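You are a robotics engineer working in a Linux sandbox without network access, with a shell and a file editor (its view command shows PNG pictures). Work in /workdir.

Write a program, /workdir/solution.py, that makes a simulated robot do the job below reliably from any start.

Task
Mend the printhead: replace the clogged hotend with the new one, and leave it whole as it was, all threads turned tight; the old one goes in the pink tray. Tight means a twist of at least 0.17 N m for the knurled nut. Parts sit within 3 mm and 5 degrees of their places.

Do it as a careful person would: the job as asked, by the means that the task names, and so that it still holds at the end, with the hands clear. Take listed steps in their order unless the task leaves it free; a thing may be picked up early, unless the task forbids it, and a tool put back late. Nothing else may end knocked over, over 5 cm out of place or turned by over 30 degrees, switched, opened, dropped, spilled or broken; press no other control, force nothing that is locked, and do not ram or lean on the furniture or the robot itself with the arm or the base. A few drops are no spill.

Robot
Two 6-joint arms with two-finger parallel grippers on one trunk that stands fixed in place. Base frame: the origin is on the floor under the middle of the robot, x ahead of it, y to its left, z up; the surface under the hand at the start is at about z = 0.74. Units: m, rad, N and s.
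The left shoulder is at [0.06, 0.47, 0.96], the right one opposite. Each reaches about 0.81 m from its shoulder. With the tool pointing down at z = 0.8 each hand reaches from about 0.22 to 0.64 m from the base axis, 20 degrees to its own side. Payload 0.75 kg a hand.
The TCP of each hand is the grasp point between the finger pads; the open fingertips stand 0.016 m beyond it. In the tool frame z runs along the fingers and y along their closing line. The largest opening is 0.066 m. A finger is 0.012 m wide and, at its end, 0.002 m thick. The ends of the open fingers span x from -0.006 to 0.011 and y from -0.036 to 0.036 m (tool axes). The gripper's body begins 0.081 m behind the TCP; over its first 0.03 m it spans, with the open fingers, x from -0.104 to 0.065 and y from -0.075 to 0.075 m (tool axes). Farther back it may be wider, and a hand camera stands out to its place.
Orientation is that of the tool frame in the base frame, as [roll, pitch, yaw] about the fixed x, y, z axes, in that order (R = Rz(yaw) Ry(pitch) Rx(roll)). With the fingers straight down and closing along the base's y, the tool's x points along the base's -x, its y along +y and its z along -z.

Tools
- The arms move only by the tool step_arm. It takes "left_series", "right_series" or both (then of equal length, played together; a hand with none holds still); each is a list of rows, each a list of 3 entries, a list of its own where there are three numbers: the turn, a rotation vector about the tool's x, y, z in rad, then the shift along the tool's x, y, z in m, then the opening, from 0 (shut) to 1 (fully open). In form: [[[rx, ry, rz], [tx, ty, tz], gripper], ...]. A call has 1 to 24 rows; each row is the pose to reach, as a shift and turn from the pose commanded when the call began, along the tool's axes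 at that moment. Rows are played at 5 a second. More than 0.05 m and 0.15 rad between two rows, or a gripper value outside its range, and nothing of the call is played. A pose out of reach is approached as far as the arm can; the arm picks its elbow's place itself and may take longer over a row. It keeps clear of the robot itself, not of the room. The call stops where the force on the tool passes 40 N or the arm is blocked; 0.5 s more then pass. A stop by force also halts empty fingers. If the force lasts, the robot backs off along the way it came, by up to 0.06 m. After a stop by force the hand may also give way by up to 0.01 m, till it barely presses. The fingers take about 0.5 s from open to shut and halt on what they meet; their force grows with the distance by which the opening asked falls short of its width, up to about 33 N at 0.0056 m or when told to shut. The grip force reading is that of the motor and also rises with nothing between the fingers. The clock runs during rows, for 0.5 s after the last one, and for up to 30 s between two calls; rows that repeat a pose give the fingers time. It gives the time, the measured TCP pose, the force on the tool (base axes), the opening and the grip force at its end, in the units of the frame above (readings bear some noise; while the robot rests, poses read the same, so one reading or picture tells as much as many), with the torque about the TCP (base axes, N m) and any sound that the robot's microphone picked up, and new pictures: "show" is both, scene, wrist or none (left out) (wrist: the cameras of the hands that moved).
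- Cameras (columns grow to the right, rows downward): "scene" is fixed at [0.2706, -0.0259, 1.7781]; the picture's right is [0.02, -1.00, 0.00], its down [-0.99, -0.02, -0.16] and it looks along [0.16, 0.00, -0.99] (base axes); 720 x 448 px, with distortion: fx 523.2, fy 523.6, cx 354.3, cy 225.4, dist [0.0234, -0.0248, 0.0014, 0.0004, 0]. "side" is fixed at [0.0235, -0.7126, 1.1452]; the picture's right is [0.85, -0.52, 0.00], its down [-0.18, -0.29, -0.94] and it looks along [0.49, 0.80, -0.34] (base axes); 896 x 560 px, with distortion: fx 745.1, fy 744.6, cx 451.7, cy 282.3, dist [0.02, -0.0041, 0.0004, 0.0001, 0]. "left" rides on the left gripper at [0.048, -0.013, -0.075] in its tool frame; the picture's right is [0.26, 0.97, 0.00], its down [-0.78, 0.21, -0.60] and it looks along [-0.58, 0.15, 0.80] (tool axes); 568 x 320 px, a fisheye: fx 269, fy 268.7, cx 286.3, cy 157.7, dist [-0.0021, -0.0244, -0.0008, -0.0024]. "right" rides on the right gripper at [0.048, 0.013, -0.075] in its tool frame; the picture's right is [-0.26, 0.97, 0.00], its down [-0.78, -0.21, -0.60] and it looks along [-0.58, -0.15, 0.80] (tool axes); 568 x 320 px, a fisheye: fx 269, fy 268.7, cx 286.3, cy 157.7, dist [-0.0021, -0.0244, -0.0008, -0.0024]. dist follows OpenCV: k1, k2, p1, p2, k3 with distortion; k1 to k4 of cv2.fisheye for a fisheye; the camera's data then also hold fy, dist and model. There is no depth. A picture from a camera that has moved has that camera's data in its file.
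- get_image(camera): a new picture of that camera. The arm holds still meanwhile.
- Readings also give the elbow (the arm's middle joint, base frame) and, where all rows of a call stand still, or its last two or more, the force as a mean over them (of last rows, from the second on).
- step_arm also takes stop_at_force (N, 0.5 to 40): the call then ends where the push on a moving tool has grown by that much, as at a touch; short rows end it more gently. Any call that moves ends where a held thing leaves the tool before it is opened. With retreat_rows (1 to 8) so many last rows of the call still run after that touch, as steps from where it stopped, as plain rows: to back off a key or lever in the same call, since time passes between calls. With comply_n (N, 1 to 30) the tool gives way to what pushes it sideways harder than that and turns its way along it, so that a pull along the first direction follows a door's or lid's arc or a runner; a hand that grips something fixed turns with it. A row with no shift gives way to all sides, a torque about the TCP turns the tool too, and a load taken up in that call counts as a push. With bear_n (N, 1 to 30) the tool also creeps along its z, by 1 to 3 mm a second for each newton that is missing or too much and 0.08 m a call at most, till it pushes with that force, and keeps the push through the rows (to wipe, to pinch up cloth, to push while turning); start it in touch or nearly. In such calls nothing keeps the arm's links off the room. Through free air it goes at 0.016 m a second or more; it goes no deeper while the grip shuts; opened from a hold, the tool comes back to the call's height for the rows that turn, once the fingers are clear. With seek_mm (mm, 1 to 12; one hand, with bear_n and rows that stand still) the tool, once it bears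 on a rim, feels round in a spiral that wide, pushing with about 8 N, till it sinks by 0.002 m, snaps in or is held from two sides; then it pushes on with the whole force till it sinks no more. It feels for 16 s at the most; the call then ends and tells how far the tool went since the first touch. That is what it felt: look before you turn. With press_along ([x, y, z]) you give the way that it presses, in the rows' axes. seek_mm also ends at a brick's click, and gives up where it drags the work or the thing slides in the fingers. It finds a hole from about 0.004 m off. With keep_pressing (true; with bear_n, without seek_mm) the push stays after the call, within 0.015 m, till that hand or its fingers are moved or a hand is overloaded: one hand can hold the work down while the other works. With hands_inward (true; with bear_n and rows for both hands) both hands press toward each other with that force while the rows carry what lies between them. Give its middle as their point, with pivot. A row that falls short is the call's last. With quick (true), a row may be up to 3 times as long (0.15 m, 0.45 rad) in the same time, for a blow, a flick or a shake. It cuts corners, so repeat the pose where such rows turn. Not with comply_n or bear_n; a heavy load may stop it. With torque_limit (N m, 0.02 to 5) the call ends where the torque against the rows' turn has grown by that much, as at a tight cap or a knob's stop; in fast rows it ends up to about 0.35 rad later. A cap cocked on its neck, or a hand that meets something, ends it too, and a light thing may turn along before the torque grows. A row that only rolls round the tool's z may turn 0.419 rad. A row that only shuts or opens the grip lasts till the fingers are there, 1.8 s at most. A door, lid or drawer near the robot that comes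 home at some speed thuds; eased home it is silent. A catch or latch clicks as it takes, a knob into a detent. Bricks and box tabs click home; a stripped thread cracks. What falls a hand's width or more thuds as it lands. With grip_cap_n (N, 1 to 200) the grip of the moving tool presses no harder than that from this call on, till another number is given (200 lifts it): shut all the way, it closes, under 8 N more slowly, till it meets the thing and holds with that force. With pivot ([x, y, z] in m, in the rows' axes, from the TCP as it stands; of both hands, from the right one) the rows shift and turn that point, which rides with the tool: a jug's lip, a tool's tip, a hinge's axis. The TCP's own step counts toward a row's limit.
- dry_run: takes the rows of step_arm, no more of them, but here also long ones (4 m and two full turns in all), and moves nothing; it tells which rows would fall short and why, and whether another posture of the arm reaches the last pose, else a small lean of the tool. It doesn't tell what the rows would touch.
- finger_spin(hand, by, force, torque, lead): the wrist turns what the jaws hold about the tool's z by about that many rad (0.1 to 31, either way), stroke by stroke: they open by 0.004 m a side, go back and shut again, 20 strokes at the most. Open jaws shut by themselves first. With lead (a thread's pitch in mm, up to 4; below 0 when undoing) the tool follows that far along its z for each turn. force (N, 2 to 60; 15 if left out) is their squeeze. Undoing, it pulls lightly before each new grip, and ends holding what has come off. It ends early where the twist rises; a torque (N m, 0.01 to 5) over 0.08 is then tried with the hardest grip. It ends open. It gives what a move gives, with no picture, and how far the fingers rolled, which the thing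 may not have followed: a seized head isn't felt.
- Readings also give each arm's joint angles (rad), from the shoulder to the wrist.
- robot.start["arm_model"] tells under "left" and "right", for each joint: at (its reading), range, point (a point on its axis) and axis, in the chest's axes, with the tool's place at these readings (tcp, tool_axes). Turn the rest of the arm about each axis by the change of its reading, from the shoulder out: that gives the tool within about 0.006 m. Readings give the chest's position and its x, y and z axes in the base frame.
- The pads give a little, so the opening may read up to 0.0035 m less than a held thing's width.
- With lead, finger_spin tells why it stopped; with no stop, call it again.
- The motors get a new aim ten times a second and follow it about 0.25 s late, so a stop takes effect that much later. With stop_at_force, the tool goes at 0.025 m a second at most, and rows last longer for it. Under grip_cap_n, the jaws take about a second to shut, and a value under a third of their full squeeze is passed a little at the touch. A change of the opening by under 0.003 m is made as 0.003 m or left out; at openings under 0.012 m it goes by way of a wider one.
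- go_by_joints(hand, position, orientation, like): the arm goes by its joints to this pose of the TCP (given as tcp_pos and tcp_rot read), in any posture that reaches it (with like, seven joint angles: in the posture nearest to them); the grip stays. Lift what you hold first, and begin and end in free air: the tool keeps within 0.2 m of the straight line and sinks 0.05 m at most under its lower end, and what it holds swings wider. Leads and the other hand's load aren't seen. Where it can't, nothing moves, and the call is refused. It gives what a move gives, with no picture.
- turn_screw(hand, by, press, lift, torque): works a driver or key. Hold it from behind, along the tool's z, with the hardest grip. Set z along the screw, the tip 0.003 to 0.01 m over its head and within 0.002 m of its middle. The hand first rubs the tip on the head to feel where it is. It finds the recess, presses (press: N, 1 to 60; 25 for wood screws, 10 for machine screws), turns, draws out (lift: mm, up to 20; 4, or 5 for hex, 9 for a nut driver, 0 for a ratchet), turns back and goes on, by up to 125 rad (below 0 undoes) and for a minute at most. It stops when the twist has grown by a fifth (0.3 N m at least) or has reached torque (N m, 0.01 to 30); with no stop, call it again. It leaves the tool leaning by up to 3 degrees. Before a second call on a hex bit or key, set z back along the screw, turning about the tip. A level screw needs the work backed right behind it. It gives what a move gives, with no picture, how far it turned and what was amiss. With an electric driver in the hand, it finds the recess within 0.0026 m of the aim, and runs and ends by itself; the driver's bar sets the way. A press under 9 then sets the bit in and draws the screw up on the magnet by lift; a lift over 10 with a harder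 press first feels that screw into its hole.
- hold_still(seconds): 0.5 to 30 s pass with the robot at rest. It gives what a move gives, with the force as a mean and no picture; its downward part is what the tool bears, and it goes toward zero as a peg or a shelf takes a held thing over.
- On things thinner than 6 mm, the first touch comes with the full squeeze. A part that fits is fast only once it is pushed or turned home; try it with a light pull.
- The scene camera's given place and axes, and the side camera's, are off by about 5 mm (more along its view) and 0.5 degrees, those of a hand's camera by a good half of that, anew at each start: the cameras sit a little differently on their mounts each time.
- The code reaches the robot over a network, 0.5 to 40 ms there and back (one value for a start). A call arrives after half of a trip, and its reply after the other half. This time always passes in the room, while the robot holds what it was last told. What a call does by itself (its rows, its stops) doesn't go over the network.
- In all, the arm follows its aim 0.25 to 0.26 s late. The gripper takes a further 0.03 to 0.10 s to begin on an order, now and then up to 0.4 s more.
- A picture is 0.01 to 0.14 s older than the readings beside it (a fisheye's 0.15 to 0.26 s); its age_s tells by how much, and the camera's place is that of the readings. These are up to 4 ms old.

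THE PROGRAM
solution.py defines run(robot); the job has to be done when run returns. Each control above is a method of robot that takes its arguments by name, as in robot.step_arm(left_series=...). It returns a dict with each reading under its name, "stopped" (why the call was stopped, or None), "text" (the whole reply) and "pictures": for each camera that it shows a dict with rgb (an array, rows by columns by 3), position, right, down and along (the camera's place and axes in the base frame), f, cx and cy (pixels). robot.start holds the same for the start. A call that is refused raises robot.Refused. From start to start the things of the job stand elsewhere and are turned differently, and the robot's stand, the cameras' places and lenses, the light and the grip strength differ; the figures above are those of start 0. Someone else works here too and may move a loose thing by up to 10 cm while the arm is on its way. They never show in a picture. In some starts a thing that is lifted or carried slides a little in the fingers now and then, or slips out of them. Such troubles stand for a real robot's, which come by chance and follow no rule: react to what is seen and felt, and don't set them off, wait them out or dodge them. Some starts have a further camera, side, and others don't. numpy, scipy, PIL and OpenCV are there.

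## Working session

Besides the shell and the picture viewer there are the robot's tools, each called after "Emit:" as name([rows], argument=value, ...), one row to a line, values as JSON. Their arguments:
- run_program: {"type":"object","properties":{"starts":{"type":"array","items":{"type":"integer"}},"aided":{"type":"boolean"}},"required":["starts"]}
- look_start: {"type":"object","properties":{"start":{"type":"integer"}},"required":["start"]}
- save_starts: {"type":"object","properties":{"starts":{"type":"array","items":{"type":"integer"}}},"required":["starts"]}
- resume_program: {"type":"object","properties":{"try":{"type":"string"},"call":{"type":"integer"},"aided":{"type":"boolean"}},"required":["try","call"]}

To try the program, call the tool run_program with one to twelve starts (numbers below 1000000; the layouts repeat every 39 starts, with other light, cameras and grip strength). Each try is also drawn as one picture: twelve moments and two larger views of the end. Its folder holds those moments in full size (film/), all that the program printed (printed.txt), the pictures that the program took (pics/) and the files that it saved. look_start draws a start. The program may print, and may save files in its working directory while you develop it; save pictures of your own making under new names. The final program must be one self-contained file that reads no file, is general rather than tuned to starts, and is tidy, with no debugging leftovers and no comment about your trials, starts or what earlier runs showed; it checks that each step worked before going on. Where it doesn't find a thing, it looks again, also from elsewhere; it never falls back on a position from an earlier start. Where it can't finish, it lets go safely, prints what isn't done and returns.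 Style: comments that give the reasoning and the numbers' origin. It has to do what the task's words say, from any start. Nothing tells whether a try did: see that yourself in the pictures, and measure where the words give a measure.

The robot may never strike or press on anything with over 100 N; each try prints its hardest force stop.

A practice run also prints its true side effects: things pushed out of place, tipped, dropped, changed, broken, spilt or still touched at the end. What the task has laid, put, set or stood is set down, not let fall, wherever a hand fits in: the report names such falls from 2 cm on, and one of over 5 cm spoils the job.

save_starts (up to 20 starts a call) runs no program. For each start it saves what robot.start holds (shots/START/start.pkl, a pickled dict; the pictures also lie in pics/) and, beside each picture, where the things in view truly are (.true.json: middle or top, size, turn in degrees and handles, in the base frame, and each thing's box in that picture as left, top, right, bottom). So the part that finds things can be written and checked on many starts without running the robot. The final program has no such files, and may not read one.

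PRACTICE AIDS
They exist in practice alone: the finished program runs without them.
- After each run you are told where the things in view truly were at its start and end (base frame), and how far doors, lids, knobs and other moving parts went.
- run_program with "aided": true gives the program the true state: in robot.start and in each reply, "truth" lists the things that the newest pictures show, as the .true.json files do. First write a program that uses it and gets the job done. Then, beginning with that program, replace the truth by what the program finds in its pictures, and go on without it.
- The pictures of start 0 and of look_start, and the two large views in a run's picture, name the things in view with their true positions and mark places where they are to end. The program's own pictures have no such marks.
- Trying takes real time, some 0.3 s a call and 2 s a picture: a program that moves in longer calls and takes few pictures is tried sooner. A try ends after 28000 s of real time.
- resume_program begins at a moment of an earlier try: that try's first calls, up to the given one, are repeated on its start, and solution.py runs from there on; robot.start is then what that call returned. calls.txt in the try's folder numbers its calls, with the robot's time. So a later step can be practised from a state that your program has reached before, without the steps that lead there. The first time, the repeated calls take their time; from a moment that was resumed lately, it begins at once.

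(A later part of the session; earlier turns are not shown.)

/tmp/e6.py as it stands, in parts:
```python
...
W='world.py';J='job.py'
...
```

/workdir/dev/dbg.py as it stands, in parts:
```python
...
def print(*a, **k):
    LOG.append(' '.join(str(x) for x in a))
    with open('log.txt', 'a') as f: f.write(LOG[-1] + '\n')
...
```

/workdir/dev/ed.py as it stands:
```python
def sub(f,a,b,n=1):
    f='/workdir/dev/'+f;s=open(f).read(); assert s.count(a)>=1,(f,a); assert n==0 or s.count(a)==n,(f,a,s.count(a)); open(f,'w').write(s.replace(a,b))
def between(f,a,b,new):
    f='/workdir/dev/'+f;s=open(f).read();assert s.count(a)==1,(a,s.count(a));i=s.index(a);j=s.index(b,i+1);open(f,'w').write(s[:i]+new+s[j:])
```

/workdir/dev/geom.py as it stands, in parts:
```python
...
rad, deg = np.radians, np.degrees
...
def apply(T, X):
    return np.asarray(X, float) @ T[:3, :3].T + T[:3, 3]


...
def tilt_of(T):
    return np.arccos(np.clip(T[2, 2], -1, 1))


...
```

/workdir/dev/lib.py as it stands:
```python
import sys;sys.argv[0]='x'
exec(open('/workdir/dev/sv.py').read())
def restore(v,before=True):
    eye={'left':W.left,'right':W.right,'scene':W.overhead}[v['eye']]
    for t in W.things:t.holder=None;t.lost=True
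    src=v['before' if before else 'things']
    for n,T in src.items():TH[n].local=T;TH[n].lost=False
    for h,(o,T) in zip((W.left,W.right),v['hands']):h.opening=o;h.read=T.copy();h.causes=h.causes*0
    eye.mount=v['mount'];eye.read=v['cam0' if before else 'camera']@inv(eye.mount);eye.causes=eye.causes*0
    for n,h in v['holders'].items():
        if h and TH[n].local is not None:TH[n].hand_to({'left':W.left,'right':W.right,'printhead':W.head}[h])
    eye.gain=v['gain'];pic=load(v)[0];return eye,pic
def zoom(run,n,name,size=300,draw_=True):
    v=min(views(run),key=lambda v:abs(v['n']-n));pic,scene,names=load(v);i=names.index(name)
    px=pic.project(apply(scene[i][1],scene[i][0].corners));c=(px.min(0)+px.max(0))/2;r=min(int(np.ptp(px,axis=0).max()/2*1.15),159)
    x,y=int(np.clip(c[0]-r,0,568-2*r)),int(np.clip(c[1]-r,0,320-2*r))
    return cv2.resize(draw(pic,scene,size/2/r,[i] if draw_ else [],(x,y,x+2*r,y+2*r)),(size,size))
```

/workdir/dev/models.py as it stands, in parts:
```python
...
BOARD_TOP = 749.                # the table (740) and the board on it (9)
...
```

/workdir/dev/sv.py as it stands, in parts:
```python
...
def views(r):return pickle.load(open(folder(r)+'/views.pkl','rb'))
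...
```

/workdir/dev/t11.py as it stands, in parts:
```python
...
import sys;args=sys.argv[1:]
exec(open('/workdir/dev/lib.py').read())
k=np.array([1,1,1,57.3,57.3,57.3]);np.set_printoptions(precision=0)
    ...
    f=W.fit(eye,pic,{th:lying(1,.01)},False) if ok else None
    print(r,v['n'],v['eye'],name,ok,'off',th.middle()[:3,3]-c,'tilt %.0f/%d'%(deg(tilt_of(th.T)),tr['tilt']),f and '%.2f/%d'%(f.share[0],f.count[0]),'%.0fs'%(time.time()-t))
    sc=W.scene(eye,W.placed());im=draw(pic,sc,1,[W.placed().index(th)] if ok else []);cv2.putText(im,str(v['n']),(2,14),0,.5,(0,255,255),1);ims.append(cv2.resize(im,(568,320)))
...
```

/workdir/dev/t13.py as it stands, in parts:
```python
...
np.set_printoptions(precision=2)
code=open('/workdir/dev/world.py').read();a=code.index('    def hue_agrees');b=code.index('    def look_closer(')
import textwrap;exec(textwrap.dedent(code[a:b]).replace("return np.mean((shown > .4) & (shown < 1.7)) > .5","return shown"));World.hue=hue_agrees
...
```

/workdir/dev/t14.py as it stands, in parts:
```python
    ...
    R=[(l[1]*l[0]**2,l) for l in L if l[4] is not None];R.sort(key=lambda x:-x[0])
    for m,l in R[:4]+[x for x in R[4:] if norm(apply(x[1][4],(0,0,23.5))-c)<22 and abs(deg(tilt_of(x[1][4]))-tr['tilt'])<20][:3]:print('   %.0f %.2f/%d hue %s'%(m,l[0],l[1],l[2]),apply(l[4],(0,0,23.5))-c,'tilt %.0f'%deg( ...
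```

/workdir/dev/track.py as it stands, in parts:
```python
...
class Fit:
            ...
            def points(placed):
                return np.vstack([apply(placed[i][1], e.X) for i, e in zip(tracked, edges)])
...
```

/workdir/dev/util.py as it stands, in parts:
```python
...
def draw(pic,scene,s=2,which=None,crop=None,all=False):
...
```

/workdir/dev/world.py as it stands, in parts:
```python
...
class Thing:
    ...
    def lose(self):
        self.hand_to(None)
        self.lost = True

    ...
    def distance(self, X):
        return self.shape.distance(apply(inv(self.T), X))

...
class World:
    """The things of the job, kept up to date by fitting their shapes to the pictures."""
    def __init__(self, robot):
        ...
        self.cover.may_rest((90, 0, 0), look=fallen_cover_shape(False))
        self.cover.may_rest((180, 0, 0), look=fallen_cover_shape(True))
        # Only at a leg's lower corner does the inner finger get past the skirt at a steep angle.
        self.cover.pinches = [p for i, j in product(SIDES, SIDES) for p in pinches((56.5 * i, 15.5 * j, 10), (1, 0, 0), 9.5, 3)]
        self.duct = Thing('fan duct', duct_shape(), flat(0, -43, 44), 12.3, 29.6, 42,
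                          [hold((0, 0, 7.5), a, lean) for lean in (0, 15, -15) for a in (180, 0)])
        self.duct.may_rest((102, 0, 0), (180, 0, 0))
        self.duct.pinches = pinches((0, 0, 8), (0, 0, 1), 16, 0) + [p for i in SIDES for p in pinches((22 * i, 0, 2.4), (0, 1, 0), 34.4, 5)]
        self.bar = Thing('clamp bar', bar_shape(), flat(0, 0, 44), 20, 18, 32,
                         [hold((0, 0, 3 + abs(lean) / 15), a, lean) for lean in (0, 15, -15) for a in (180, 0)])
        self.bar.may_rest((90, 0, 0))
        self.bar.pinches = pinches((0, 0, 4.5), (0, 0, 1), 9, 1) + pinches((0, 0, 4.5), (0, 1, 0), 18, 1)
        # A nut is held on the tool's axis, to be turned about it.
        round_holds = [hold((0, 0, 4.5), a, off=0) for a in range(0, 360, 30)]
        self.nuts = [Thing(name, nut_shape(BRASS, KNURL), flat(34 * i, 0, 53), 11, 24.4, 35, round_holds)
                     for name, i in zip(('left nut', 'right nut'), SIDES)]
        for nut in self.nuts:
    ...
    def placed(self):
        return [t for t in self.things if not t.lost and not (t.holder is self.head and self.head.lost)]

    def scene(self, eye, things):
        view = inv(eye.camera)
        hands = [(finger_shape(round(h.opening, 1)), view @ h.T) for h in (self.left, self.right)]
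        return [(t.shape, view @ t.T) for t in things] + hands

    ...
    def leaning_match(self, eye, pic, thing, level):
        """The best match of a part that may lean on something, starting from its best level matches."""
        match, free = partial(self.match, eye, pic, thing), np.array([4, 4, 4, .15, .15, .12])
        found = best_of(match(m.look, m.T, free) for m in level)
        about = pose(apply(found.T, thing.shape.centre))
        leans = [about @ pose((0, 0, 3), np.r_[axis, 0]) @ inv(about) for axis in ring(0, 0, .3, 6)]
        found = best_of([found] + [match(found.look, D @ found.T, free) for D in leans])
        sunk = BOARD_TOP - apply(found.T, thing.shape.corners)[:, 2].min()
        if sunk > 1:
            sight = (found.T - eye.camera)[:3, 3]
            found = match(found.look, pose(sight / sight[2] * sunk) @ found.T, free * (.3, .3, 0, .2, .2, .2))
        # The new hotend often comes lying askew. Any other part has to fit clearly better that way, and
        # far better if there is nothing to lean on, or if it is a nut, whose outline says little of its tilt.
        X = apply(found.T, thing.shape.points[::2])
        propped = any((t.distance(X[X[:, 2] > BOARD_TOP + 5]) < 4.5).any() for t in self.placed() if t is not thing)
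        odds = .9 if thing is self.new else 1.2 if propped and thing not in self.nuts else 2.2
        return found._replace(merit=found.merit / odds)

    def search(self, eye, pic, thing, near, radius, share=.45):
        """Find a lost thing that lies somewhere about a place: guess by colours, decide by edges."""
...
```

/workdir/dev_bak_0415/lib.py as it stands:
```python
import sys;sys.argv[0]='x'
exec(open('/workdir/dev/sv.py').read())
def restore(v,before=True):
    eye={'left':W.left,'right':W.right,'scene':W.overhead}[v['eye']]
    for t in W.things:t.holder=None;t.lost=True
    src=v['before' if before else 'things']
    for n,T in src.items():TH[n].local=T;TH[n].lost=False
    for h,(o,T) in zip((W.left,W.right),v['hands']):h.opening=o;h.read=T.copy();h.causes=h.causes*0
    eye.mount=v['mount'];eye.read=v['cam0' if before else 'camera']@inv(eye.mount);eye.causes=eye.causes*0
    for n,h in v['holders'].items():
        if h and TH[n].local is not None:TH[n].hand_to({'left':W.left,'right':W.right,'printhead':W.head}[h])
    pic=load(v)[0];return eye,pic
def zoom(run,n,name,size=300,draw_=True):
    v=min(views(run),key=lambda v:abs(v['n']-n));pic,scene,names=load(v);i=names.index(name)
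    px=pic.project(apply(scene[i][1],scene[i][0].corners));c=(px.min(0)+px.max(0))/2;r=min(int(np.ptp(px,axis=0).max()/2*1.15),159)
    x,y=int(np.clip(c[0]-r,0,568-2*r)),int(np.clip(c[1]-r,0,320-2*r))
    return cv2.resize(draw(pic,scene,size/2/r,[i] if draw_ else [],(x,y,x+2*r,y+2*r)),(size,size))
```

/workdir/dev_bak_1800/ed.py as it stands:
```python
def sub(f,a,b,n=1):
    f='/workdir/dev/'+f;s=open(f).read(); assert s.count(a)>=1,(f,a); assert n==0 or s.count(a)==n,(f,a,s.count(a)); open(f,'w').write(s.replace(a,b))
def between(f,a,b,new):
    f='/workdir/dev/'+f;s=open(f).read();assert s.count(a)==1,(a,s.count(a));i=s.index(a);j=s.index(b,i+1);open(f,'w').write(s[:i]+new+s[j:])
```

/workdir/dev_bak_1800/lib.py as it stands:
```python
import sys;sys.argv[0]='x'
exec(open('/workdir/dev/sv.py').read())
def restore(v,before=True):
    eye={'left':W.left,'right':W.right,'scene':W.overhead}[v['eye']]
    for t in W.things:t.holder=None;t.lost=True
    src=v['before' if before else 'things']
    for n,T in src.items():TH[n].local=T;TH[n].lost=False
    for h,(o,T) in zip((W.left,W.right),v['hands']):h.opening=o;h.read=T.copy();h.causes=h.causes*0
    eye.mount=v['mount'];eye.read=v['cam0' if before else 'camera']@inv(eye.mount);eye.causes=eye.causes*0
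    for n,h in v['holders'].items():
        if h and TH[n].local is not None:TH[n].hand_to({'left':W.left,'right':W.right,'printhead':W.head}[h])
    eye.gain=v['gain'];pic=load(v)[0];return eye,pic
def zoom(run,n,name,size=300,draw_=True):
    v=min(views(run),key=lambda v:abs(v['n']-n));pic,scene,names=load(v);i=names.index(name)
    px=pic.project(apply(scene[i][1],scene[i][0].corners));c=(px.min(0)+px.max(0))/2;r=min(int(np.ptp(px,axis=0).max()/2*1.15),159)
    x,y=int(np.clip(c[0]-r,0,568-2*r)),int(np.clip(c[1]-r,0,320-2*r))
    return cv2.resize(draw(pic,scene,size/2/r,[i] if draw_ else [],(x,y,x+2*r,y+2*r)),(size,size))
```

```bash
cd /workdir; cat dev/models.py dev/arm.py
```

```text
# ---------------------------------------------------------------- the things of the job
# Sizes (mm) and colours are those of the parts, measured in the hand camera's pictures. A thing's
# origin is the middle of its underside. The head's x runs along its bar toward the tray, its y
# from the duct to the motor.

GREY_BLUE, WOOD, GREEN, PINK = (138, 150, 155), (195, 170, 120), (54, 95, 70), (196, 142, 166)
WHITE, SILVER, STEEL, ZINC = (195, 197, 188), (160, 161, 163), (150, 150, 155), (132, 133, 137)
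DULL, HOLLOW = (142, 143, 137), (105, 105, 100)
SLATE, DARK, SHADE, BLACK = (92, 92, 98), (67, 68, 70), (45, 45, 47), (35, 35, 38)
YELLOW, BRASS, RED, BLUE = (165, 132, 40), (150, 110, 40), (150, 35, 35), (45, 100, 182)
KNURL, OCHRE, BRONZE = (92, 76, 40), (120, 92, 38), (48, 38, 18)
SOOT, CHAR, GOO = (52, 42, 33), (18, 15, 13), (150, 75, 42)
SIDES = (-1, 1)
TIP = 16.                       # fingertips beyond the TCP
BOARD_TOP = 749.                # the table (740) and the board on it (9)
AHEAD = np.array([450, 100, BOARD_TOP])     # the middle of the table before the robot
PITCH = 1.                      # of the studs' thread
THREAD = 6.2                    # a nut rests this high above its seat when it is off the thread
RIBS = [(-170, 30, 4, 8, 6), (-210, 30, 4, 8, 6), (-190, -80, 6, 26, 5), (-300, 100, 5.5, 25, 6),
        (152, 90, 4, 14.5, 5), (188, 90, 4, 14.5, 5)]      # on the board: x, y, half sizes, height


def octagon(x0, x1, y0, y1, c):
    return np.array([(x0 + c, y0), (x1 - c, y0), (x1, y0 + c), (x1, y1 - c),
                     (x1 - c, y1), (x0 + c, y1), (x0, y1 - c), (x0, y0 + c)], float)


def bevelled(x0, x1, y0, y1, z0, z1, c, colour, below=False):
    wide, small = octagon(x0, x1, y0, y1, c), octagon(x0 + c, x1 - c, y0 + c, y1 - c, c / 10)
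    solids = [Solid(wide, z0 + c * below, z1 - c, colour), Solid(wide, z1 - c, z1, colour, top=small)]
    return solids + [Solid(small, z0, z0 + c, colour, top=wide)] * below


def rim(x, a, b, wall, z0, z1, side=SHADE, top=SLATE):
    walls = [(x - a, x + a, -b, wall - b), (x - a, x + a, b - wall, b),
             (x - a, x - a + wall, wall - b, b - wall), (x + a - wall, x + a, wall - b, b - wall)]
    return [box(*w, z0, z1 - .1, side) for w in walls] + [box(*w, z1 - .1, z1, top) for w in walls]


def pin(x, y, r, z0, z1, point):
    return [rod(x, y, r, z0, z1 - 2, STEEL), Solid(ring(x, y, r), z1 - 2, z1, STEEL, top=ring(x, y, point))]


def board_shape():
    """The board with its ribs and its white label, and the table under it."""
    solids = [box(-370, 370, -150, 150, -9, 0, GREY_BLUE), box(-55, 55, -143, -128, 0, .05, WHITE, edges=False),
              box(-900, 900, -200, 900, -40, -9, WOOD, edges=False)]
    return Shape(solids + [box(x - a, x + a, y - b, y + b, 0, h, SLATE) for x, y, a, b, h in RIBS], 3)


def tray_shape():
    return Shape([box(-56, 56, -54, 54, 0, 4, PINK)] + rim(0, 60, 58, 4, 0, 20, PINK, PINK), 3)


def head_shape():
    solids = bevelled(-75, 75, -75, 85, 0, 8.2, 1.8, GREEN) + bevelled(-63.9, 63.9, -57.7, 28.1, 8.2, 28, 3, DARK)
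    solids += [box(-21.2, 21.2, 33.8, 76.1, 8.2, 29, BLACK)] + bevelled(-21.2, 21.2, 33.8, 76.1, 29, 33, 2.8, ZINC)
    solids += rim(0, 14.5, 16.5, 2, 28, 33.3)
    for i in SIDES:
        solids += [rod(15.45 * i, 54.95 + 15.45 * j, 2, 33, 33.2, BLACK, 8) for j in SIDES]
        solids += [rod(54.3 * i, -50.1, 3.05, 28, 28.5, STEEL)] + rim(56 * i, 5.9, 18.4, 2.2, 28, 35.7)
        solids += [rod(34 * i, 0, 4.9, 28, 44, BRASS)] + pin(34 * i, 0, 3.1, 44, 64, 2)
        solids += [rod(27 * i, -43, 4, 28, 44, DARK)] + pin(27 * i, -43, 2.2, 44, 56.3, 1.6)
    return Shape(solids, 2)


def hotend_shape(fins, gaps, sock, nozzle, goo=()):
    lengthwise = pose((0, 0, 8), (np.pi / 2, 0, 0))
    solids = [box(-10.9, 10.9, y - .9, y + .9, 0, 16, fins) for y in np.linspace(-12.1, 12.1, 8)]
    solids += [box(-10.3, 10.3, -12, 12, .3, 15.7, gaps, edges=False), rod(0, 0, 1.85, 13, 24.6, STEEL, place=lengthwise),
               rod(0, 0, 3.3, 41.3, 45.3, nozzle, place=lengthwise),
               Solid(ring(0, 0, 2.7), 45.3, 49, nozzle, top=ring(0, 0, .5), place=lengthwise)]
    return Shape(solids + bevelled(-9.3, 9.3, -41.3, -24.6, 1.6, 14.4, 2.6, sock, True) + list(goo), 1.)


def bar_shape():
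    return Shape([box(-44, 44, -9, 9, 0, 9, RED)] + [rod(34 * i, 0, 3.9, 9, 9.05, BLACK) for i in SIDES], 1.)


def nut_shape(top, side):
    """A knurled rim on a narrower boss, with a hole through both."""
    layers = [(3, -.05, 0, BLACK, 12), (8, 0, .1, top, 18), (8, .1, 5, side, 18), (12.1, 5, 5.1, top, 24),
              (12.1, 5.1, 14.9, side, 24), (12.1, 14.9, 15, top, 24), (3, 15, 15.05, BLACK, 12)]
    return Shape([rod(0, 0, *layer) for layer in layers], .8)


def duct_shape():
    solids = [box(-35.3, 35.3, -17.2, 17.2, 0, 4.8, YELLOW), box(-14.8, 14.8, -14.8, 14.8, 4.8, 16, SHADE),
              rod(0, 0, 5.3, 16, 16.1, STEEL, 16)]
    for i in SIDES:
        solids += [rod(27 * i, 0, 3.6, 4.8, 4.85, DARK)] + [rod(11.46 * i, 11.46 * j, 2.1, 16, 16.2, STEEL, 8) for j in SIDES]
    return Shape(solids, 1.)


def cover_shape():
    solids = bevelled(-61.2, 61.2, -21.2, 21.2, 26.5, 47, .8, WHITE)
    solids += [box(7.5 * i - 1.06, 7.5 * i + 1.06, -12.9, 12.9, 47, 47.05, BLACK) for i in range(-4, 5)]
    for i in SIDES:
        solids += [box(*sorted((51.7 * i, 61.2 * i)), -20.6, 20.6, 6.5, 26.5, WHITE),
                   box(*sorted((53.5 * i, 58.5 * i)), -15, 15, 0, 6.5, WHITE)]
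    return Shape(solids)


def fallen_cover_shape(upside_down):
    """The cover is a trough. Once it has fallen over, only the faces that point up are bright."""
    solids = [box(-61.2, 61.2, -21.2, 21.2, 44, 47, DULL)]
    if not upside_down:
        solids += [box(-51.7, 51.7, -21, 18.4, 26.5, 44, HOLLOW), box(-61.2, 61.2, 21.2, 21.3, 26.5, 47, WHITE)]
    for i in SIDES:
        skirt = (-51.7, 51.7, *sorted((18.4 * i, 21 * i)), 26.5, 44)
        leg, tab = (*sorted((51.7 * i, 61.2 * i)), -20.6, 20.6, 6.5, 44), (*sorted((53.5 * i, 58.5 * i)), -15, 15, 0, 6.5)
        for x0, x1, y0, y1, z0, z1 in [leg, tab] + [skirt] * upside_down:
            bright = (x0, x1, y0, y1, z0 - .1, z0) if upside_down else (x0, x1, y1, y1 + .1, z0, min(z1, 26.5))
            solids += [box(x0, x1, y0, y1, z0, z1, DULL), box(*bright, WHITE)]
    return Shape(solids)


@lru_cache(None)
def finger_shape(opening):
    """Both fingers in the tool frame: two wedges with a round knuckle, and the linkage as a blind."""
    solids = []
    for s in SIDES:
        def wedge(back, front, z0, z1, **more):
            a, b = (rect(x0, x1, *sorted((s * (y0 + opening / 2), s * (y1 + opening / 2)))) for x0, x1, y0, y1 in (back, front))
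            return Solid(a, z0, z1, SHADE, top=b, **more)
        solids += [wedge((-20.3, 19.3, 5.45, 24.6), (-1.6, 8.3, .47, 1.95), -38, TIP),
                   wedge((-31.4, 0, 8.4, 22), (-20.3, 0, 5.45, 22), -70, -38),
                   Solid(ring(19.2, 50.7, 8.64, 18), *sorted((s * 6.5, s * 26)), SHADE,
                         place=pose((0, s * opening / 2, 0), (-np.pi / 2, 0, 0))),
                   wedge((-32, 36, 10, 27), (-18, 16, 6, 24), -85, -36, edges=False),
                   wedge((10, 38, 9, 27), (10, 26.8, 6.5, 26), -85, -50.7, edges=False)]
    return Shape(solids)


# The gripper's rail, its camera, and the paddle on the side away from the camera.
GRIPPER_BODY = Shape([box(-35, 35, -75, 75, -95, -60, SHADE), box(35, 65, -35, 35, -115, -68, SHADE),
                      box(-110, -35, -40, 40, -135, -90, SHADE)], 10)


# ---------------------------------------------------------------- the arms

JOINTS = [0, 1, 3, 4, 5, 6]     # the third reading is of a joint that this arm doesn't have
WIDEST = 66.                    # largest opening
REACH = 582.                    # shoulder to wrist; the straight arm spans 606, and is sluggish near that
EASY_REACH = 550.               # up to here it stops within some 3 mm of its aim
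STIFFNESS = np.array([200, 200, 200, 45, 45, 10.])     # N m / rad, from the joints' lag under load


def upright(yaw):
    """Tool pointing down; at yaw 0 the fingers close along y and the camera is on the -x side."""
    return flat(0, 0, 0, yaw) @ np.diag([-1., 1., -1., 1.])


class Arm:
    """One arm in the terms of its own readings (base frame, mm)."""

    def __init__(self, robot, side):
        self.robot, self.side = robot, side
        start = robot.start
        model = start['arm_model'][side]
        axes, chest = np.array(start['chest axes']), np.array(start['chest position'])
        self.at = np.array(model['at'])[JOINTS]
        self.limits = np.array(model['range'])[JOINTS]
        self.points = (np.array(model['point'])[JOINTS] @ axes + chest) * 1000
        self.axes = unit(np.array(model['axis'])[JOINTS] @ axes)
        self.home = pose((np.array(model['tcp']) @ axes + chest) * 1000)
        self.home[:3, :3] = Rot.from_matrix((np.array(model['tool_axes']) @ axes).T).as_matrix()
        self.shoulder, self.wrist = self.points[1], apply(inv(self.home), self.points[4])
        self.sounds = []
        self.take_in(start)
        self.command = self.read.copy()
        self.grip = min(self.opening / WIDEST, 1.)
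        # Friction holds each joint short of its command by `play`, whichever way it comes, and
        # the arm's weight by `sag`. First guesses (degrees); both are learnt from every free move.
        self.play = rad([.12, .75, .4, .15, .25, .2])
        self.sag = rad([.05, -.5, .25, 0., -.2, .1])

    def take_in(self, reply):
        side = self.side
        self.reply = reply
        self.read = pose(np.array(reply[side + '_tcp_pos']) * 1000)
        self.read[:3, :3] = Rot.from_euler('xyz', reply[side + '_tcp_rot']).as_matrix()
        self.q = self.solve(self.read, np.array(reply[side + '_joint angles'])[JOINTS])
        self.opening = reply[side + '_opening'] * 1000
        self.force = np.array(reply[side + '_ft_force'])
        self.torque = np.array(reply[side + '_wrist_torque']) @ self.read[:3, 2]
        self.sounds += [line for line in reply['text'].split('\n') if line.startswith('heard')]

    def forward(self, q):
        """Tool pose at these joint angles, and its Jacobian (turns count as at a lever of 200 mm)."""
        T, axes, points = np.eye(4), [], []
        turns = Rot.from_rotvec(self.axes * (q - self.at)[:, None]).as_matrix()
        for axis, point, R in zip(self.axes, self.points, turns):
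            axes.append(T[:3, :3] @ axis)
            points.append(apply(T, point))
            E = np.eye(4)
            E[:3, :3], E[:3, 3] = R, point - R @ point
            T = T @ E
        T = T @ self.home
        return T, np.hstack([np.cross(axes, T[:3, 3] - points), np.array(axes) * 200]).T

    def solve(self, T, q):
        """Joint angles near q for a tool pose."""
        q = np.array(q, float)
        for _ in range(25):
            F, J = self.forward(q)
            miss = np.r_[T[:3, 3] - F[:3, 3], 200 * Rot.from_matrix(T[:3, :3] @ F[:3, :3].T).as_rotvec()]
            if norm(miss) < .02:
                break
            q += np.clip(np.linalg.solve(J.T @ J + 4 * np.eye(6), J.T @ miss), -.3, .3)
        return q

    def reach(self, q, at, place):
        """q with the shoulder and the elbow turned so that the tool's point `at` comes to a place."""
        q = np.array(q, float)
        for _ in range(25):
            T, J = self.forward(q)
            miss = place - apply(T, at)
            if norm(miss) < .02:
                break
            J = J[:3, :3] + np.cross(J[3:, :3].T, T[:3, :3] @ at).T / 200
            q[:3] += np.clip(np.linalg.solve(J.T @ J + 4 * np.eye(3), J.T @ miss), -.3, .3)
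            q[2] = max(q[2], rad(8))
        return q

    def joints_for(self, T):
        """Joint angles for a tool pose: of the wrist's two ways to take it, the nearer one that is in range."""
        q = self.reach(np.r_[self.q[:3], 0, 0, 0], self.wrist, apply(T, self.wrist))
        F, J = self.forward(q)
        z, y, last = J[3:, 3:].T / 200
        axes = Rot.from_matrix(np.array([np.cross(y, z), y, z]).T)
        a, b, c = (axes.inv() * Rot.from_matrix(T[:3, :3] @ F[:3, :3].T) * axes).as_euler('ZYZ')
        ways = (np.array([(a, b, c), (a + np.pi, -b, c + np.pi)]) * (1, 1, np.sign(z @ last)) + np.pi) % (2 * np.pi) - np.pi
        q[3:] = min(ways, key=lambda w: abs(w[0]) + abs(w[0] - self.q[3]) + 9 * (np.abs(w).max() > rad(170)))
        return self.solve(T, q)

    def path(self, T, step):
        """Joint angles on the way to T. The fingertips go straight, and the wrist's joints turn evenly,
        which keeps them in range and takes them smoothly past the straight wrist."""
        end, tip = self.joints_for(T), np.array([0, 0, TIP])
        a, b = (apply(self.forward(q)[0], tip) for q in (self.q, end))
        n = int(np.ceil(max(norm(b - a) / step, np.abs(end - self.q).max() / .12, 1)))
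        return [self.reach(self.q + s * (end - self.q), tip, a + s * (b - a)) for s in np.arange(1, n + 1) / n]

    @staticmethod
    def line(A, B, step):
        """Poses from A to B, no more than `step` and 0.14 rad apart."""
        x = twist(inv(A) @ B)
        n = int(np.ceil(max(norm(x[:3]) / step, norm(x[3:]) / .14, 1)))
        return [A @ untwist(x * s) for s in np.arange(1, n + 1) / n]

    def play_rows(self, rows, **options):
        """One call, with rows of turn and shift from the commanded pose; tells whether all were played."""
        series = [[x[3:].tolist(), (x[:3] / 1000).tolist(), self.grip] for x in rows]
        self.take_in(self.robot.step_arm(**{self.side + '_series': series}, **options))
        done = not self.reply['stopped'] and 'out of reach' not in self.reply['text']
        self.command = self.command @ untwist(rows[-1]) if done else self.read.copy()
        if not done and 'torque_limit' in options:
            # The joint runs on a little past the stop; its twist shows where the command was left.
            self.command = self.read @ flat(0, 0, 0, -self.torque / STIFFNESS[5])
        return done

    def send(self, poses, opening=None, **options):
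        """Play commanded poses, with long steps divided."""
        if opening is not None:
            self.grip = float(np.clip(opening / WIDEST, 0, 1))
        poses = [T for A, B in zip([self.command] + poses, poses) for T in self.line(A, B, 48)]
        return all(self.play_rows([twist(inv(self.command) @ T) for T in poses[i:i + 24]], **options)
                   for i in range(0, len(poses), 24))

    def lead(self):
        """How far each joint's command is ahead of its reading."""
        return self.solve(self.command, self.q) - self.q

    def led(self, lead):
        """The command that lies `lead` ahead of the joints' readings."""
        return self.forward(self.q + lead)[0] @ inv(self.forward(self.q)[0]) @ self.read

    def follow(self, path, opening=None, free=True, **options):
        """Bring the readings along these joint angles: each joint is commanded ahead by its play and sag."""
        start = last = self.q
        lead, way, commands = self.lead(), np.zeros(6), []
        for q in path:
            moving = np.abs(q - last) > rad(.04)
            way, last = np.where(moving, np.sign(q - last), way), np.where(moving, q, last)
            lead = np.where(way != 0, self.sag + way * self.play, np.clip(lead, self.sag - .8 * self.play, self.sag + .8 * self.play))
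            commands.append(self.led(q - start + lead))
        done = self.send(commands + commands[-1:], opening, **options)
        if free and done:
            slid = (way != 0) & (way * (self.q - start) > rad(.3))
            miss = np.clip(np.where(slid, q - self.q, 0), -rad(1), rad(1))
            self.sag += .3 * miss
            self.play = np.clip(self.play + .15 * miss * way, rad(.05), rad(2))
        return done

    def nudge(self, miss, lever, weights):
        """One small correction of the point at `lever` from the TCP (base axes).

        The joints stick and then slip by some 0.2 degrees, so each one that is moved adds an
        error of its own: take the set of joints that promises the least error in all.
        """
        J = self.forward(self.q)[1]
        J[:3] += np.cross(J[3:].T, lever).T / 200
        J, miss = J * weights[:, None], miss * np.repeat([1, 200], 3) * weights

        def outcome(used):
            change = np.linalg.lstsq(J * used, miss, rcond=1e-3)[0] * used
            return np.sum((J @ change - miss) ** 2) + np.sum((rad(.06) * J * used) ** 2) + 500 * change @ change, change
        change = min((outcome(np.array(used)) for used in product((0, 1), repeat=6) if any(used)), key=lambda o: o[0])[1]
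        way, lead = np.sign(change), self.lead()
        fresh = change + self.sag + way * self.play
        # A joint that has had this command already, and stuck, is urged by as much again.
        urged = way * np.maximum(way * fresh, way * lead + np.maximum(.8 * np.abs(change), rad(.08)))
        rest = np.clip(lead, self.sag - .7 * self.play, self.sag + .7 * self.play)
        return self.send([self.led(np.where(way != 0, urged, rest))])

    def push(self, force, at):
        """Lead the joints so far that the point `at` of the tool pushes with this force (N, base axes)."""
        T, J = self.forward(self.q)
        lever = T[:3, :3] @ np.asarray(at, float) / 1000
        bend = J.T @ np.r_[np.asarray(force) / 1000, np.cross(lever, force) / 200] / STIFFNESS
        command = self.led(bend + self.sag + self.play * np.clip(bend / rad(.5), -1, 1))
        return self.send(self.line(self.command, command, 5) + [command])

    def roll(self, angle, step=rad(22), **options):
        """Turn the last joint alone; a row that only rolls may be up to 24 degrees long."""
        left = abs(angle)
        while left > 1e-6:
            now = min(left, 23 * step)
            n = int(np.ceil(now / step - 1e-6))
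            rows = [np.array([0, 0, 0, 0, 0, np.sign(angle) * now * min(i, n) / n]) for i in range(1, n + 2)]
            if not self.play_rows(rows, **options):
                return False
            left -= now
        return True
```

```bash
cd /workdir; cat > /tmp/t.py <<'EOF'
exec(open('/workdir/dev/lib.py').read())
np.set_printoptions(precision=1, suppress=True)
note=lambda *a:None
for n in (346,350):
    v=min(views((43,528)),key=lambda v:abs(v['n']-n));eye,pic=restore(v,False);th=TH['clamp bar']
    tr=[t for t in v['truth'] if t['name']=='clamp bar'][0];c=np.array(tr['centre'])*1e3
    m0=World.match
    def m(s,eye,pic,thing,look,T,doubt):
        r=m0(s,eye,pic,thing,look,T,doubt); print('  %.0f %.2f'%(r.merit,r.share), 'tilt %.0f'%deg(tilt_of(r.T)), apply(r.T,thing.shape.centre)-c); return r
    World.match=m
    l0=World.leaning_match
    def l(s,*a):
        r=l0(s,*a); print('lean',r.merit); return r
    World.leaning_match=l
    th.lose();ok=W.search(eye,pic,th,c,130)
    World.match=m0;World.leaning_match=l0
    X=apply(th.T,th.shape.points[::2]);X=X[X[:,2]>BOARD_TOP+5]
    print(n,tr, [(t.name, round(float(t.distance(X).min()),1)) for t in W.placed() if t is not th])
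    cv2.imwrite('/workdir/v/b%d.png'%n, draw(pic,W.scene(eye,W.placed()),1.5,[W.placed().index(th)]))
EOF
python3 /tmp/t.py
```

```text
  28 0.56 tilt 0 [4.1 7.4 0.5]
  28 0.56 tilt 0 [4.1 7.4 0.5]
  28 0.56 tilt 0 [4.2 8.9 0.5]
  28 0.56 tilt 0 [4.2 8.9 0.5]
  13 0.38 tilt 0 [ 5.4 22.3  0.5]
  0 0.11 tilt 90 [5.  4.6 5. ]
  0 0.08 tilt 90 [5.1 4.6 5. ]
  0 0.07 tilt 90 [ 4.1 19.5  5. ]
  0 0.08 tilt 90 [ 4.  19.5  5. ]
  3 0.24 tilt 90 [0.8 6.1 5. ]
  29 0.57 tilt 5 [ 4.1  8.8 -0.4]
  29 0.57 tilt 5 [ 4.1  8.8 -0.4]
  31 0.58 tilt 4 [ 4.   7.3 -0.3]
  31 0.58 tilt 4 [ 4.   7.3 -0.3]
  44 0.58 tilt 9 [3.5 7.2 0.1]
  73 0.71 tilt 10 [ 2.8 -0.5  0.9]
  79 0.80 tilt 11 [3.3 1.7 1. ]
  76 0.79 tilt 10 [3.6 1.3 1.1]
  36 0.78 tilt 13 [ 4.2  6.8 -1.2]
  34 0.57 tilt 3 [4.2 7.6 0.3]
  15 0.47 tilt 14 [ 2.7 -1.9  9. ]
lean 6.70499326157048
346 {'name': 'clamp bar', 'centre': [0.289, 0.284, 0.753], 'size': [0.088, 0.018, 0.009], 'yaw': -95.0, 'tilt': 0, 'foot_top_z': [0.749, 0.758]} [('board', 5.5), ('tray', 438.3), ('printhead', 96.8), ('new hotend', 127.1), ('cover', 91.5), ('fan duct', 83.0), ('left nut', 88.6), ('right nut', 37.1), ('clogged hotend', 259.5)]
  55 0.57 tilt 0 [ 2.6 -3.5  0.5]
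  55 0.57 tilt 0 [ 2.6 -3.5  0.5]
  54 0.56 tilt 0 [ 2.6 -3.5  0.5]
  54 0.56 tilt 0 [ 2.6 -3.5  0.5]
  9 0.31 tilt 0 [  1.5 -16.5   0.5]
  25 0.45 tilt 90 [-1.9 -3.3  5. ]
  15 0.35 tilt 90 [-1.9 -3.3  5. ]
  7 0.29 tilt 90 [-38.3 -10.6   5. ]
  7 0.28 tilt 90 [-38.4 -10.6   5. ]
  9 0.32 tilt 90 [-38.3   4.5   5. ]
  107 0.79 tilt 10 [ 2.4 -3.4 -1.7]
  107 0.79 tilt 10 [ 2.4 -3.4 -1.7]
  107 0.79 tilt 10 [ 2.4 -3.4 -1.7]
  107 0.79 tilt 10 [ 2.4 -3.4 -1.7]
  128 0.74 tilt 25 [ 2.5 -3.3 -0.3]
  120 0.74 tilt 24 [ 2.7 -3.4 -0.7]
  89 0.78 tilt 18 [ 3.9 -3.6 -4.5]
  182 0.81 tilt 19 [ 1.1 -3.4  2.1]
  201 0.82 tilt 19 [ 1.  -3.4  2.3]
  165 0.82 tilt 18 [ 1.1 -3.3  1.9]
  179 0.77 tilt 19 [-0.3 -3.4  5.6]
lean 81.56536855364783
350 {'name': 'clamp bar', 'centre': [0.29, 0.284, 0.753], 'size': [0.088, 0.018, 0.009], 'yaw': -95.0, 'tilt': 0, 'foot_top_z': [0.749, 0.758]} [('board', 5.0), ('tray', 425.9), ('printhead', 89.5), ('new hotend', 120.5), ('cover', 92.8), ('fan duct', 84.4), ('left nut', 89.5), ('right nut', 38.8), ('clogged hotend', 254.6)]
```

View /workdir/v/b350.png

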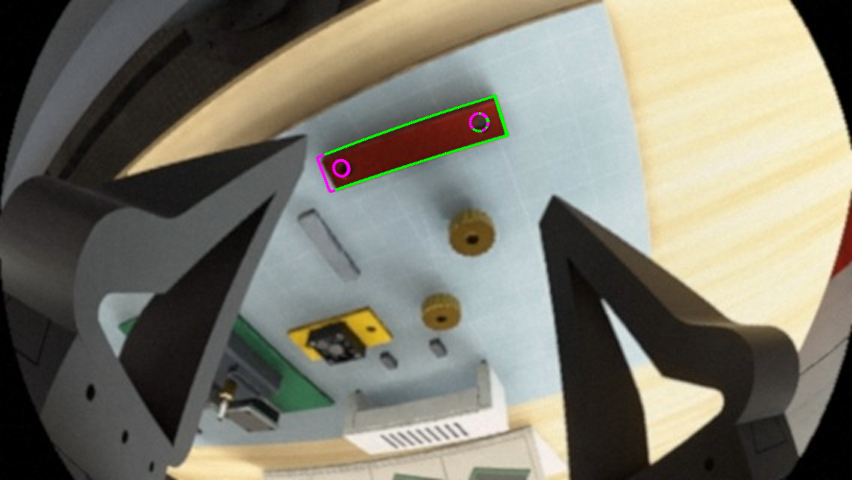

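```bash
cd /workdir; sed -n 176,200p runs/043_start528/log.txt | cut -c1-220
```

```text
    340 l duct 0.86/441 nL 1.00/383 nR 0.94/204 [-2.  -0.6  0.   0.   0.   0. ] new 0.89/560 [-0.5 -0.4 -0.6 -0.  -0.  -1.5] brd 0.86/157 head 0.79/874 | cam 0.9 0.3 w 0.86 m 1029
  340 seat new hotend [ 0.1  0.4 -1.3  1.   0.5 -1.2]
   truth new hotend [  0. -18.  36.] -1/0
== 9 call 340 t 545 cpu 101: put the clamp bar in
    344 l nR 0.95/227 bar 0.79/211 brd 0.87/71 | cam 4.9 0.9 w 0.84 m 409
    346 l nR 0.76/251 bar 0.02/8 [-1.8  0.7  0.   0.   0.  -0.7] brd 0.41/27 | cam 0.6 0.1 w 0.36 m 164
    346 l nR 0.77/251 bar 0.03/9 [  6.8  -2.3   0.    0.    0.  -14.4] brd 0.41/26 | cam 1.1 0.3 w 0.42 m 165
    346 l nR 0.78/254 bar 0.03/9 [  6.9  -2.3   0.    0.    0.  -14.3] brd 0.41/26 | cam 1.1 0.4 w 0.43 m 167
  346 found clamp bar 0.86 0 [-260.7 -118.4    3.1    2.5   -5.3   -4.9]
    350 l new 0.23/34 cov 0.79/320 duct 0.79/400 nL 0.99/396 nR 1.00/326 [-1.9  0.7  0.   0.   0.  -0. ] brd 0.78/265 head 0.64/269 | cam 1.3 0.4 w 0.78 m 1006
  350 found clamp bar 0.80 0 [-261.  -119.5    5.2   19.1    2.    -3.9]
  350 seat clamp bar [-247.3 -102.8  -38.8   19.2    1.9   -4.9]
    353 l cov 0.39/47 nL 0.72/187 nR 0.94/308 [-2.1 -0.2  0.  -0.   0.   0. ] bar 0.81/324 [ 1.2 -1.  -1.2 -4.2  1.8 -1.4] brd 0.40/98 | cam 3.8 0.5 w 0.70 m 542
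    355 l cov 0.29/12 nL 0.57/172 nR 0.63/148 bar 0.74/225 [ 2.3 -0.1 -4.4  3.   3.1  0.8] brd 0.55/80 | cam 0.9 0.3 w 0.61 m 387
   [357] stops so far: 1, the hardest at 48 N | stopped in row 1 (left hand): the force on the tool passed its limit at 48 N (the readings are from after the stop); the commanded pose is now the measured one
  357 !! the left arm was stopped: stopped in row 1 (left hand): the force on the tool passed its limit at 48 N (the readings are from after the stop); the commanded pose is now the measured one 
   [358] stops so far: 1, the hardest at 48 N
   [359] stops so far: 1, the hardest at 48 N
   [360] stops so far: 1, the hardest at 48 N
   [361] stops so far: 1, the hardest at 48 N
   [362] stops so far: 1, the hardest at 48 N
    363 l new 0.71/544 cov 0.89/840 duct 0.92/501 brd 0.90/411 head 0.81/1398 [-0.5  1.4  0.   0.   0.  -0.9] | cam 1.8 0.4 w 0.83 m 845
   [364] stops so far: 1, the hardest at 48 N
   [365] stops so far: 1, the hardest at 48 N
    366 l new 0.57/159 cov 0.89/201 [ 2.   0.1  0.  -0.  -0.  -0.4] nL 0.97/371 [ 1.7  0.6  0.  -0.   0.   0. ] nR 0.95/327 bar 0.72/216 [-0.9  1.5  4.4  1.2 -1.3  0.4] brd 0.59/237 head 0.74/305 [ 2.1 -0.4  0.   0.   0.
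```

```bash
cd /workdir; python3 dev/sv.py 43,528 "[344,346,353,355]" 1.3 2
```

```text
(no output)
```

View /workdir/v/a.png

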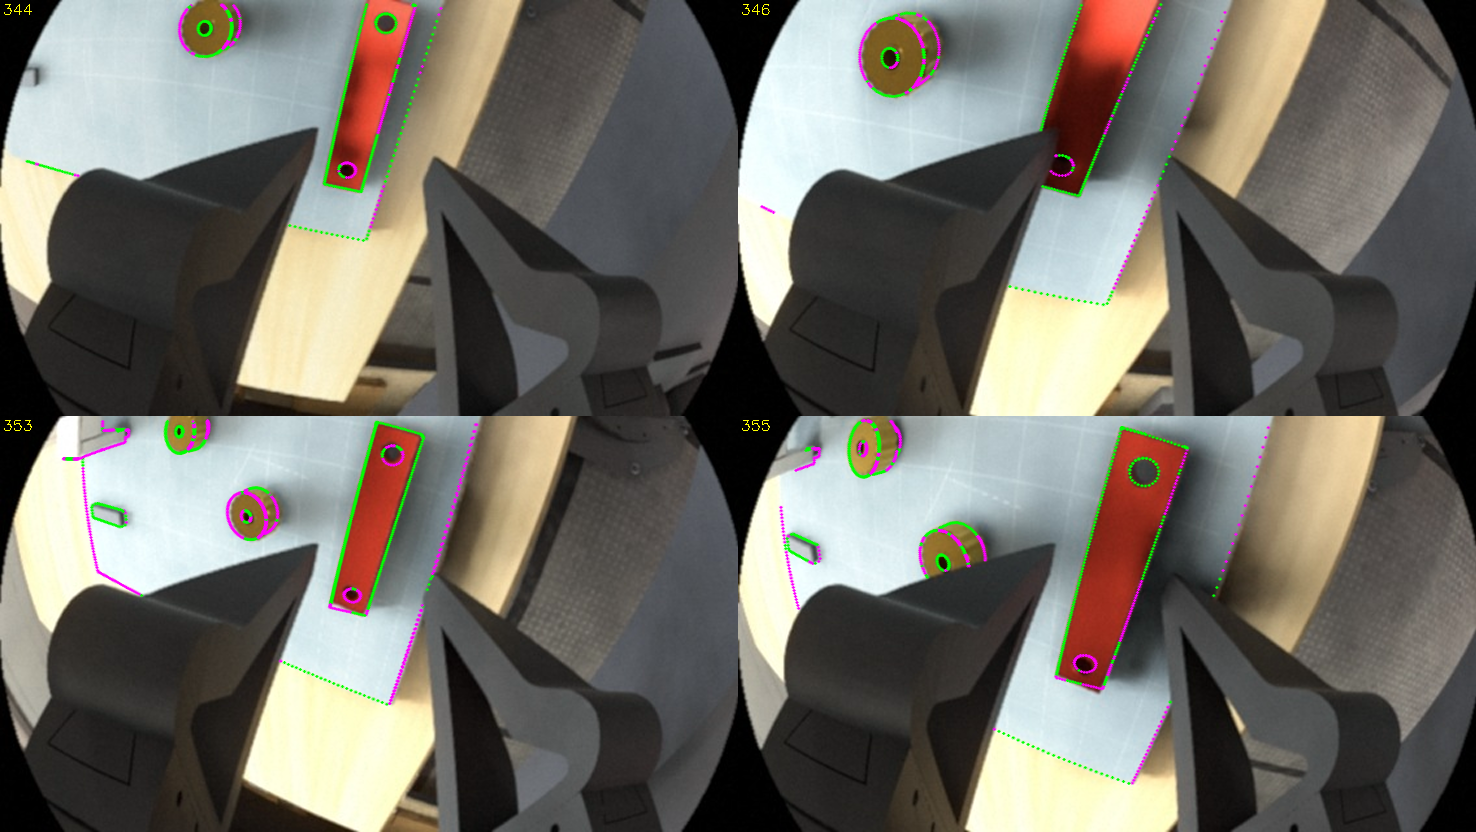

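```bash
cd /workdir; python3 - <<'EOF'
exec(open('/workdir/dev/ed.py').read())
sub('world.py',"thing not in self.nuts else 2.2","thing not in self.nuts else 4")
EOF
dev/build; python3 /tmp/t.py | grep -v "^  "; time dev/par ksim.py "range(0,39,3)" | cut -c1-250
```

```text
lean 3.687746293863764
346 {'name': 'clamp bar', 'centre': [0.289, 0.284, 0.753], 'size': [0.088, 0.018, 0.009], 'yaw': -95.0, 'tilt': 0, 'foot_top_z': [0.749, 0.758]} [('board', 5.5), ('tray', 438.3), ('printhead', 96.8), ('new hotend', 127.1), ('cover', 91.5), ('fan duct', 83.0), ('left nut', 88.6), ('right nut', 37.1), ('clogged hotend', 259.5)]
lean 44.86095270450631
350 {'name': 'clamp bar', 'centre': [0.29, 0.284, 0.753], 'size': [0.088, 0.018, 0.009], 'yaw': -95.0, 'tilt': 0, 'foot_top_z': [0.749, 0.758]} [('board', 5.5), ('tray', 426.0), ('printhead', 89.4), ('new hotend', 119.7), ('cover', 91.2), ('fan duct', 82.6), ('left nut', 87.9), ('right nut', 36.8), ('clogged hotend', 253.4)]
0 calls 299 26s |  | 2 right hits printhead -4 ; 4 left hits left nut -4 ; 4 left hits printhead -1 ; 7 load hits tray -2 ; 12 left hits right nut -1
6 calls 265 24s |  | 2 right hits printhead -4 ; 7 load hits tray -2
12 calls 267 25s |  | 2 right hits printhead -4 ; 7 load hits tray -2
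18 calls 268 26s |  | 2 right hits printhead -4 ; 7 load hits tray -2
24 calls 270 24s | stance (-30, 52, -45) 1.3 | 2 right hits printhead -4 ; 7 load hits tray -2
30 calls 284 27s |  | 2 right hits printhead -4 ; 4 left hits left nut -2 ; 4 left hits printhead -1 ; 7 load hits tray -2 ; 12 left hits right nut -0
36 calls 283 28s |  | 2 right hits printhead -4 ; 4 left hits left nut -4 ; 7 load hits tray -2
3 calls 267 23s |  | 2 right hits printhead -4 ; 7 load hits tray -2
9 calls 264 22s |  | 2 right hits printhead -4 ; 7 load hits tray -2
15 calls 267 24s |  | 2 right hits printhead -4 ; 7 load hits tray -2
21 calls 284 26s |  | 2 right hits printhead -4 ; 4 left hits left nut -4 ; 7 load hits tray -2 ; 12 left hits right nut -2
27 calls 268 32s |  | 2 right hits printhead -4 ; 7 load hits tray -2
33 calls 268 28s |  | 2 right hits printhead -4 ; 7 load hits tray -2
real	3m1.808s
user	5m22.421s
sys	0m2.912s
```

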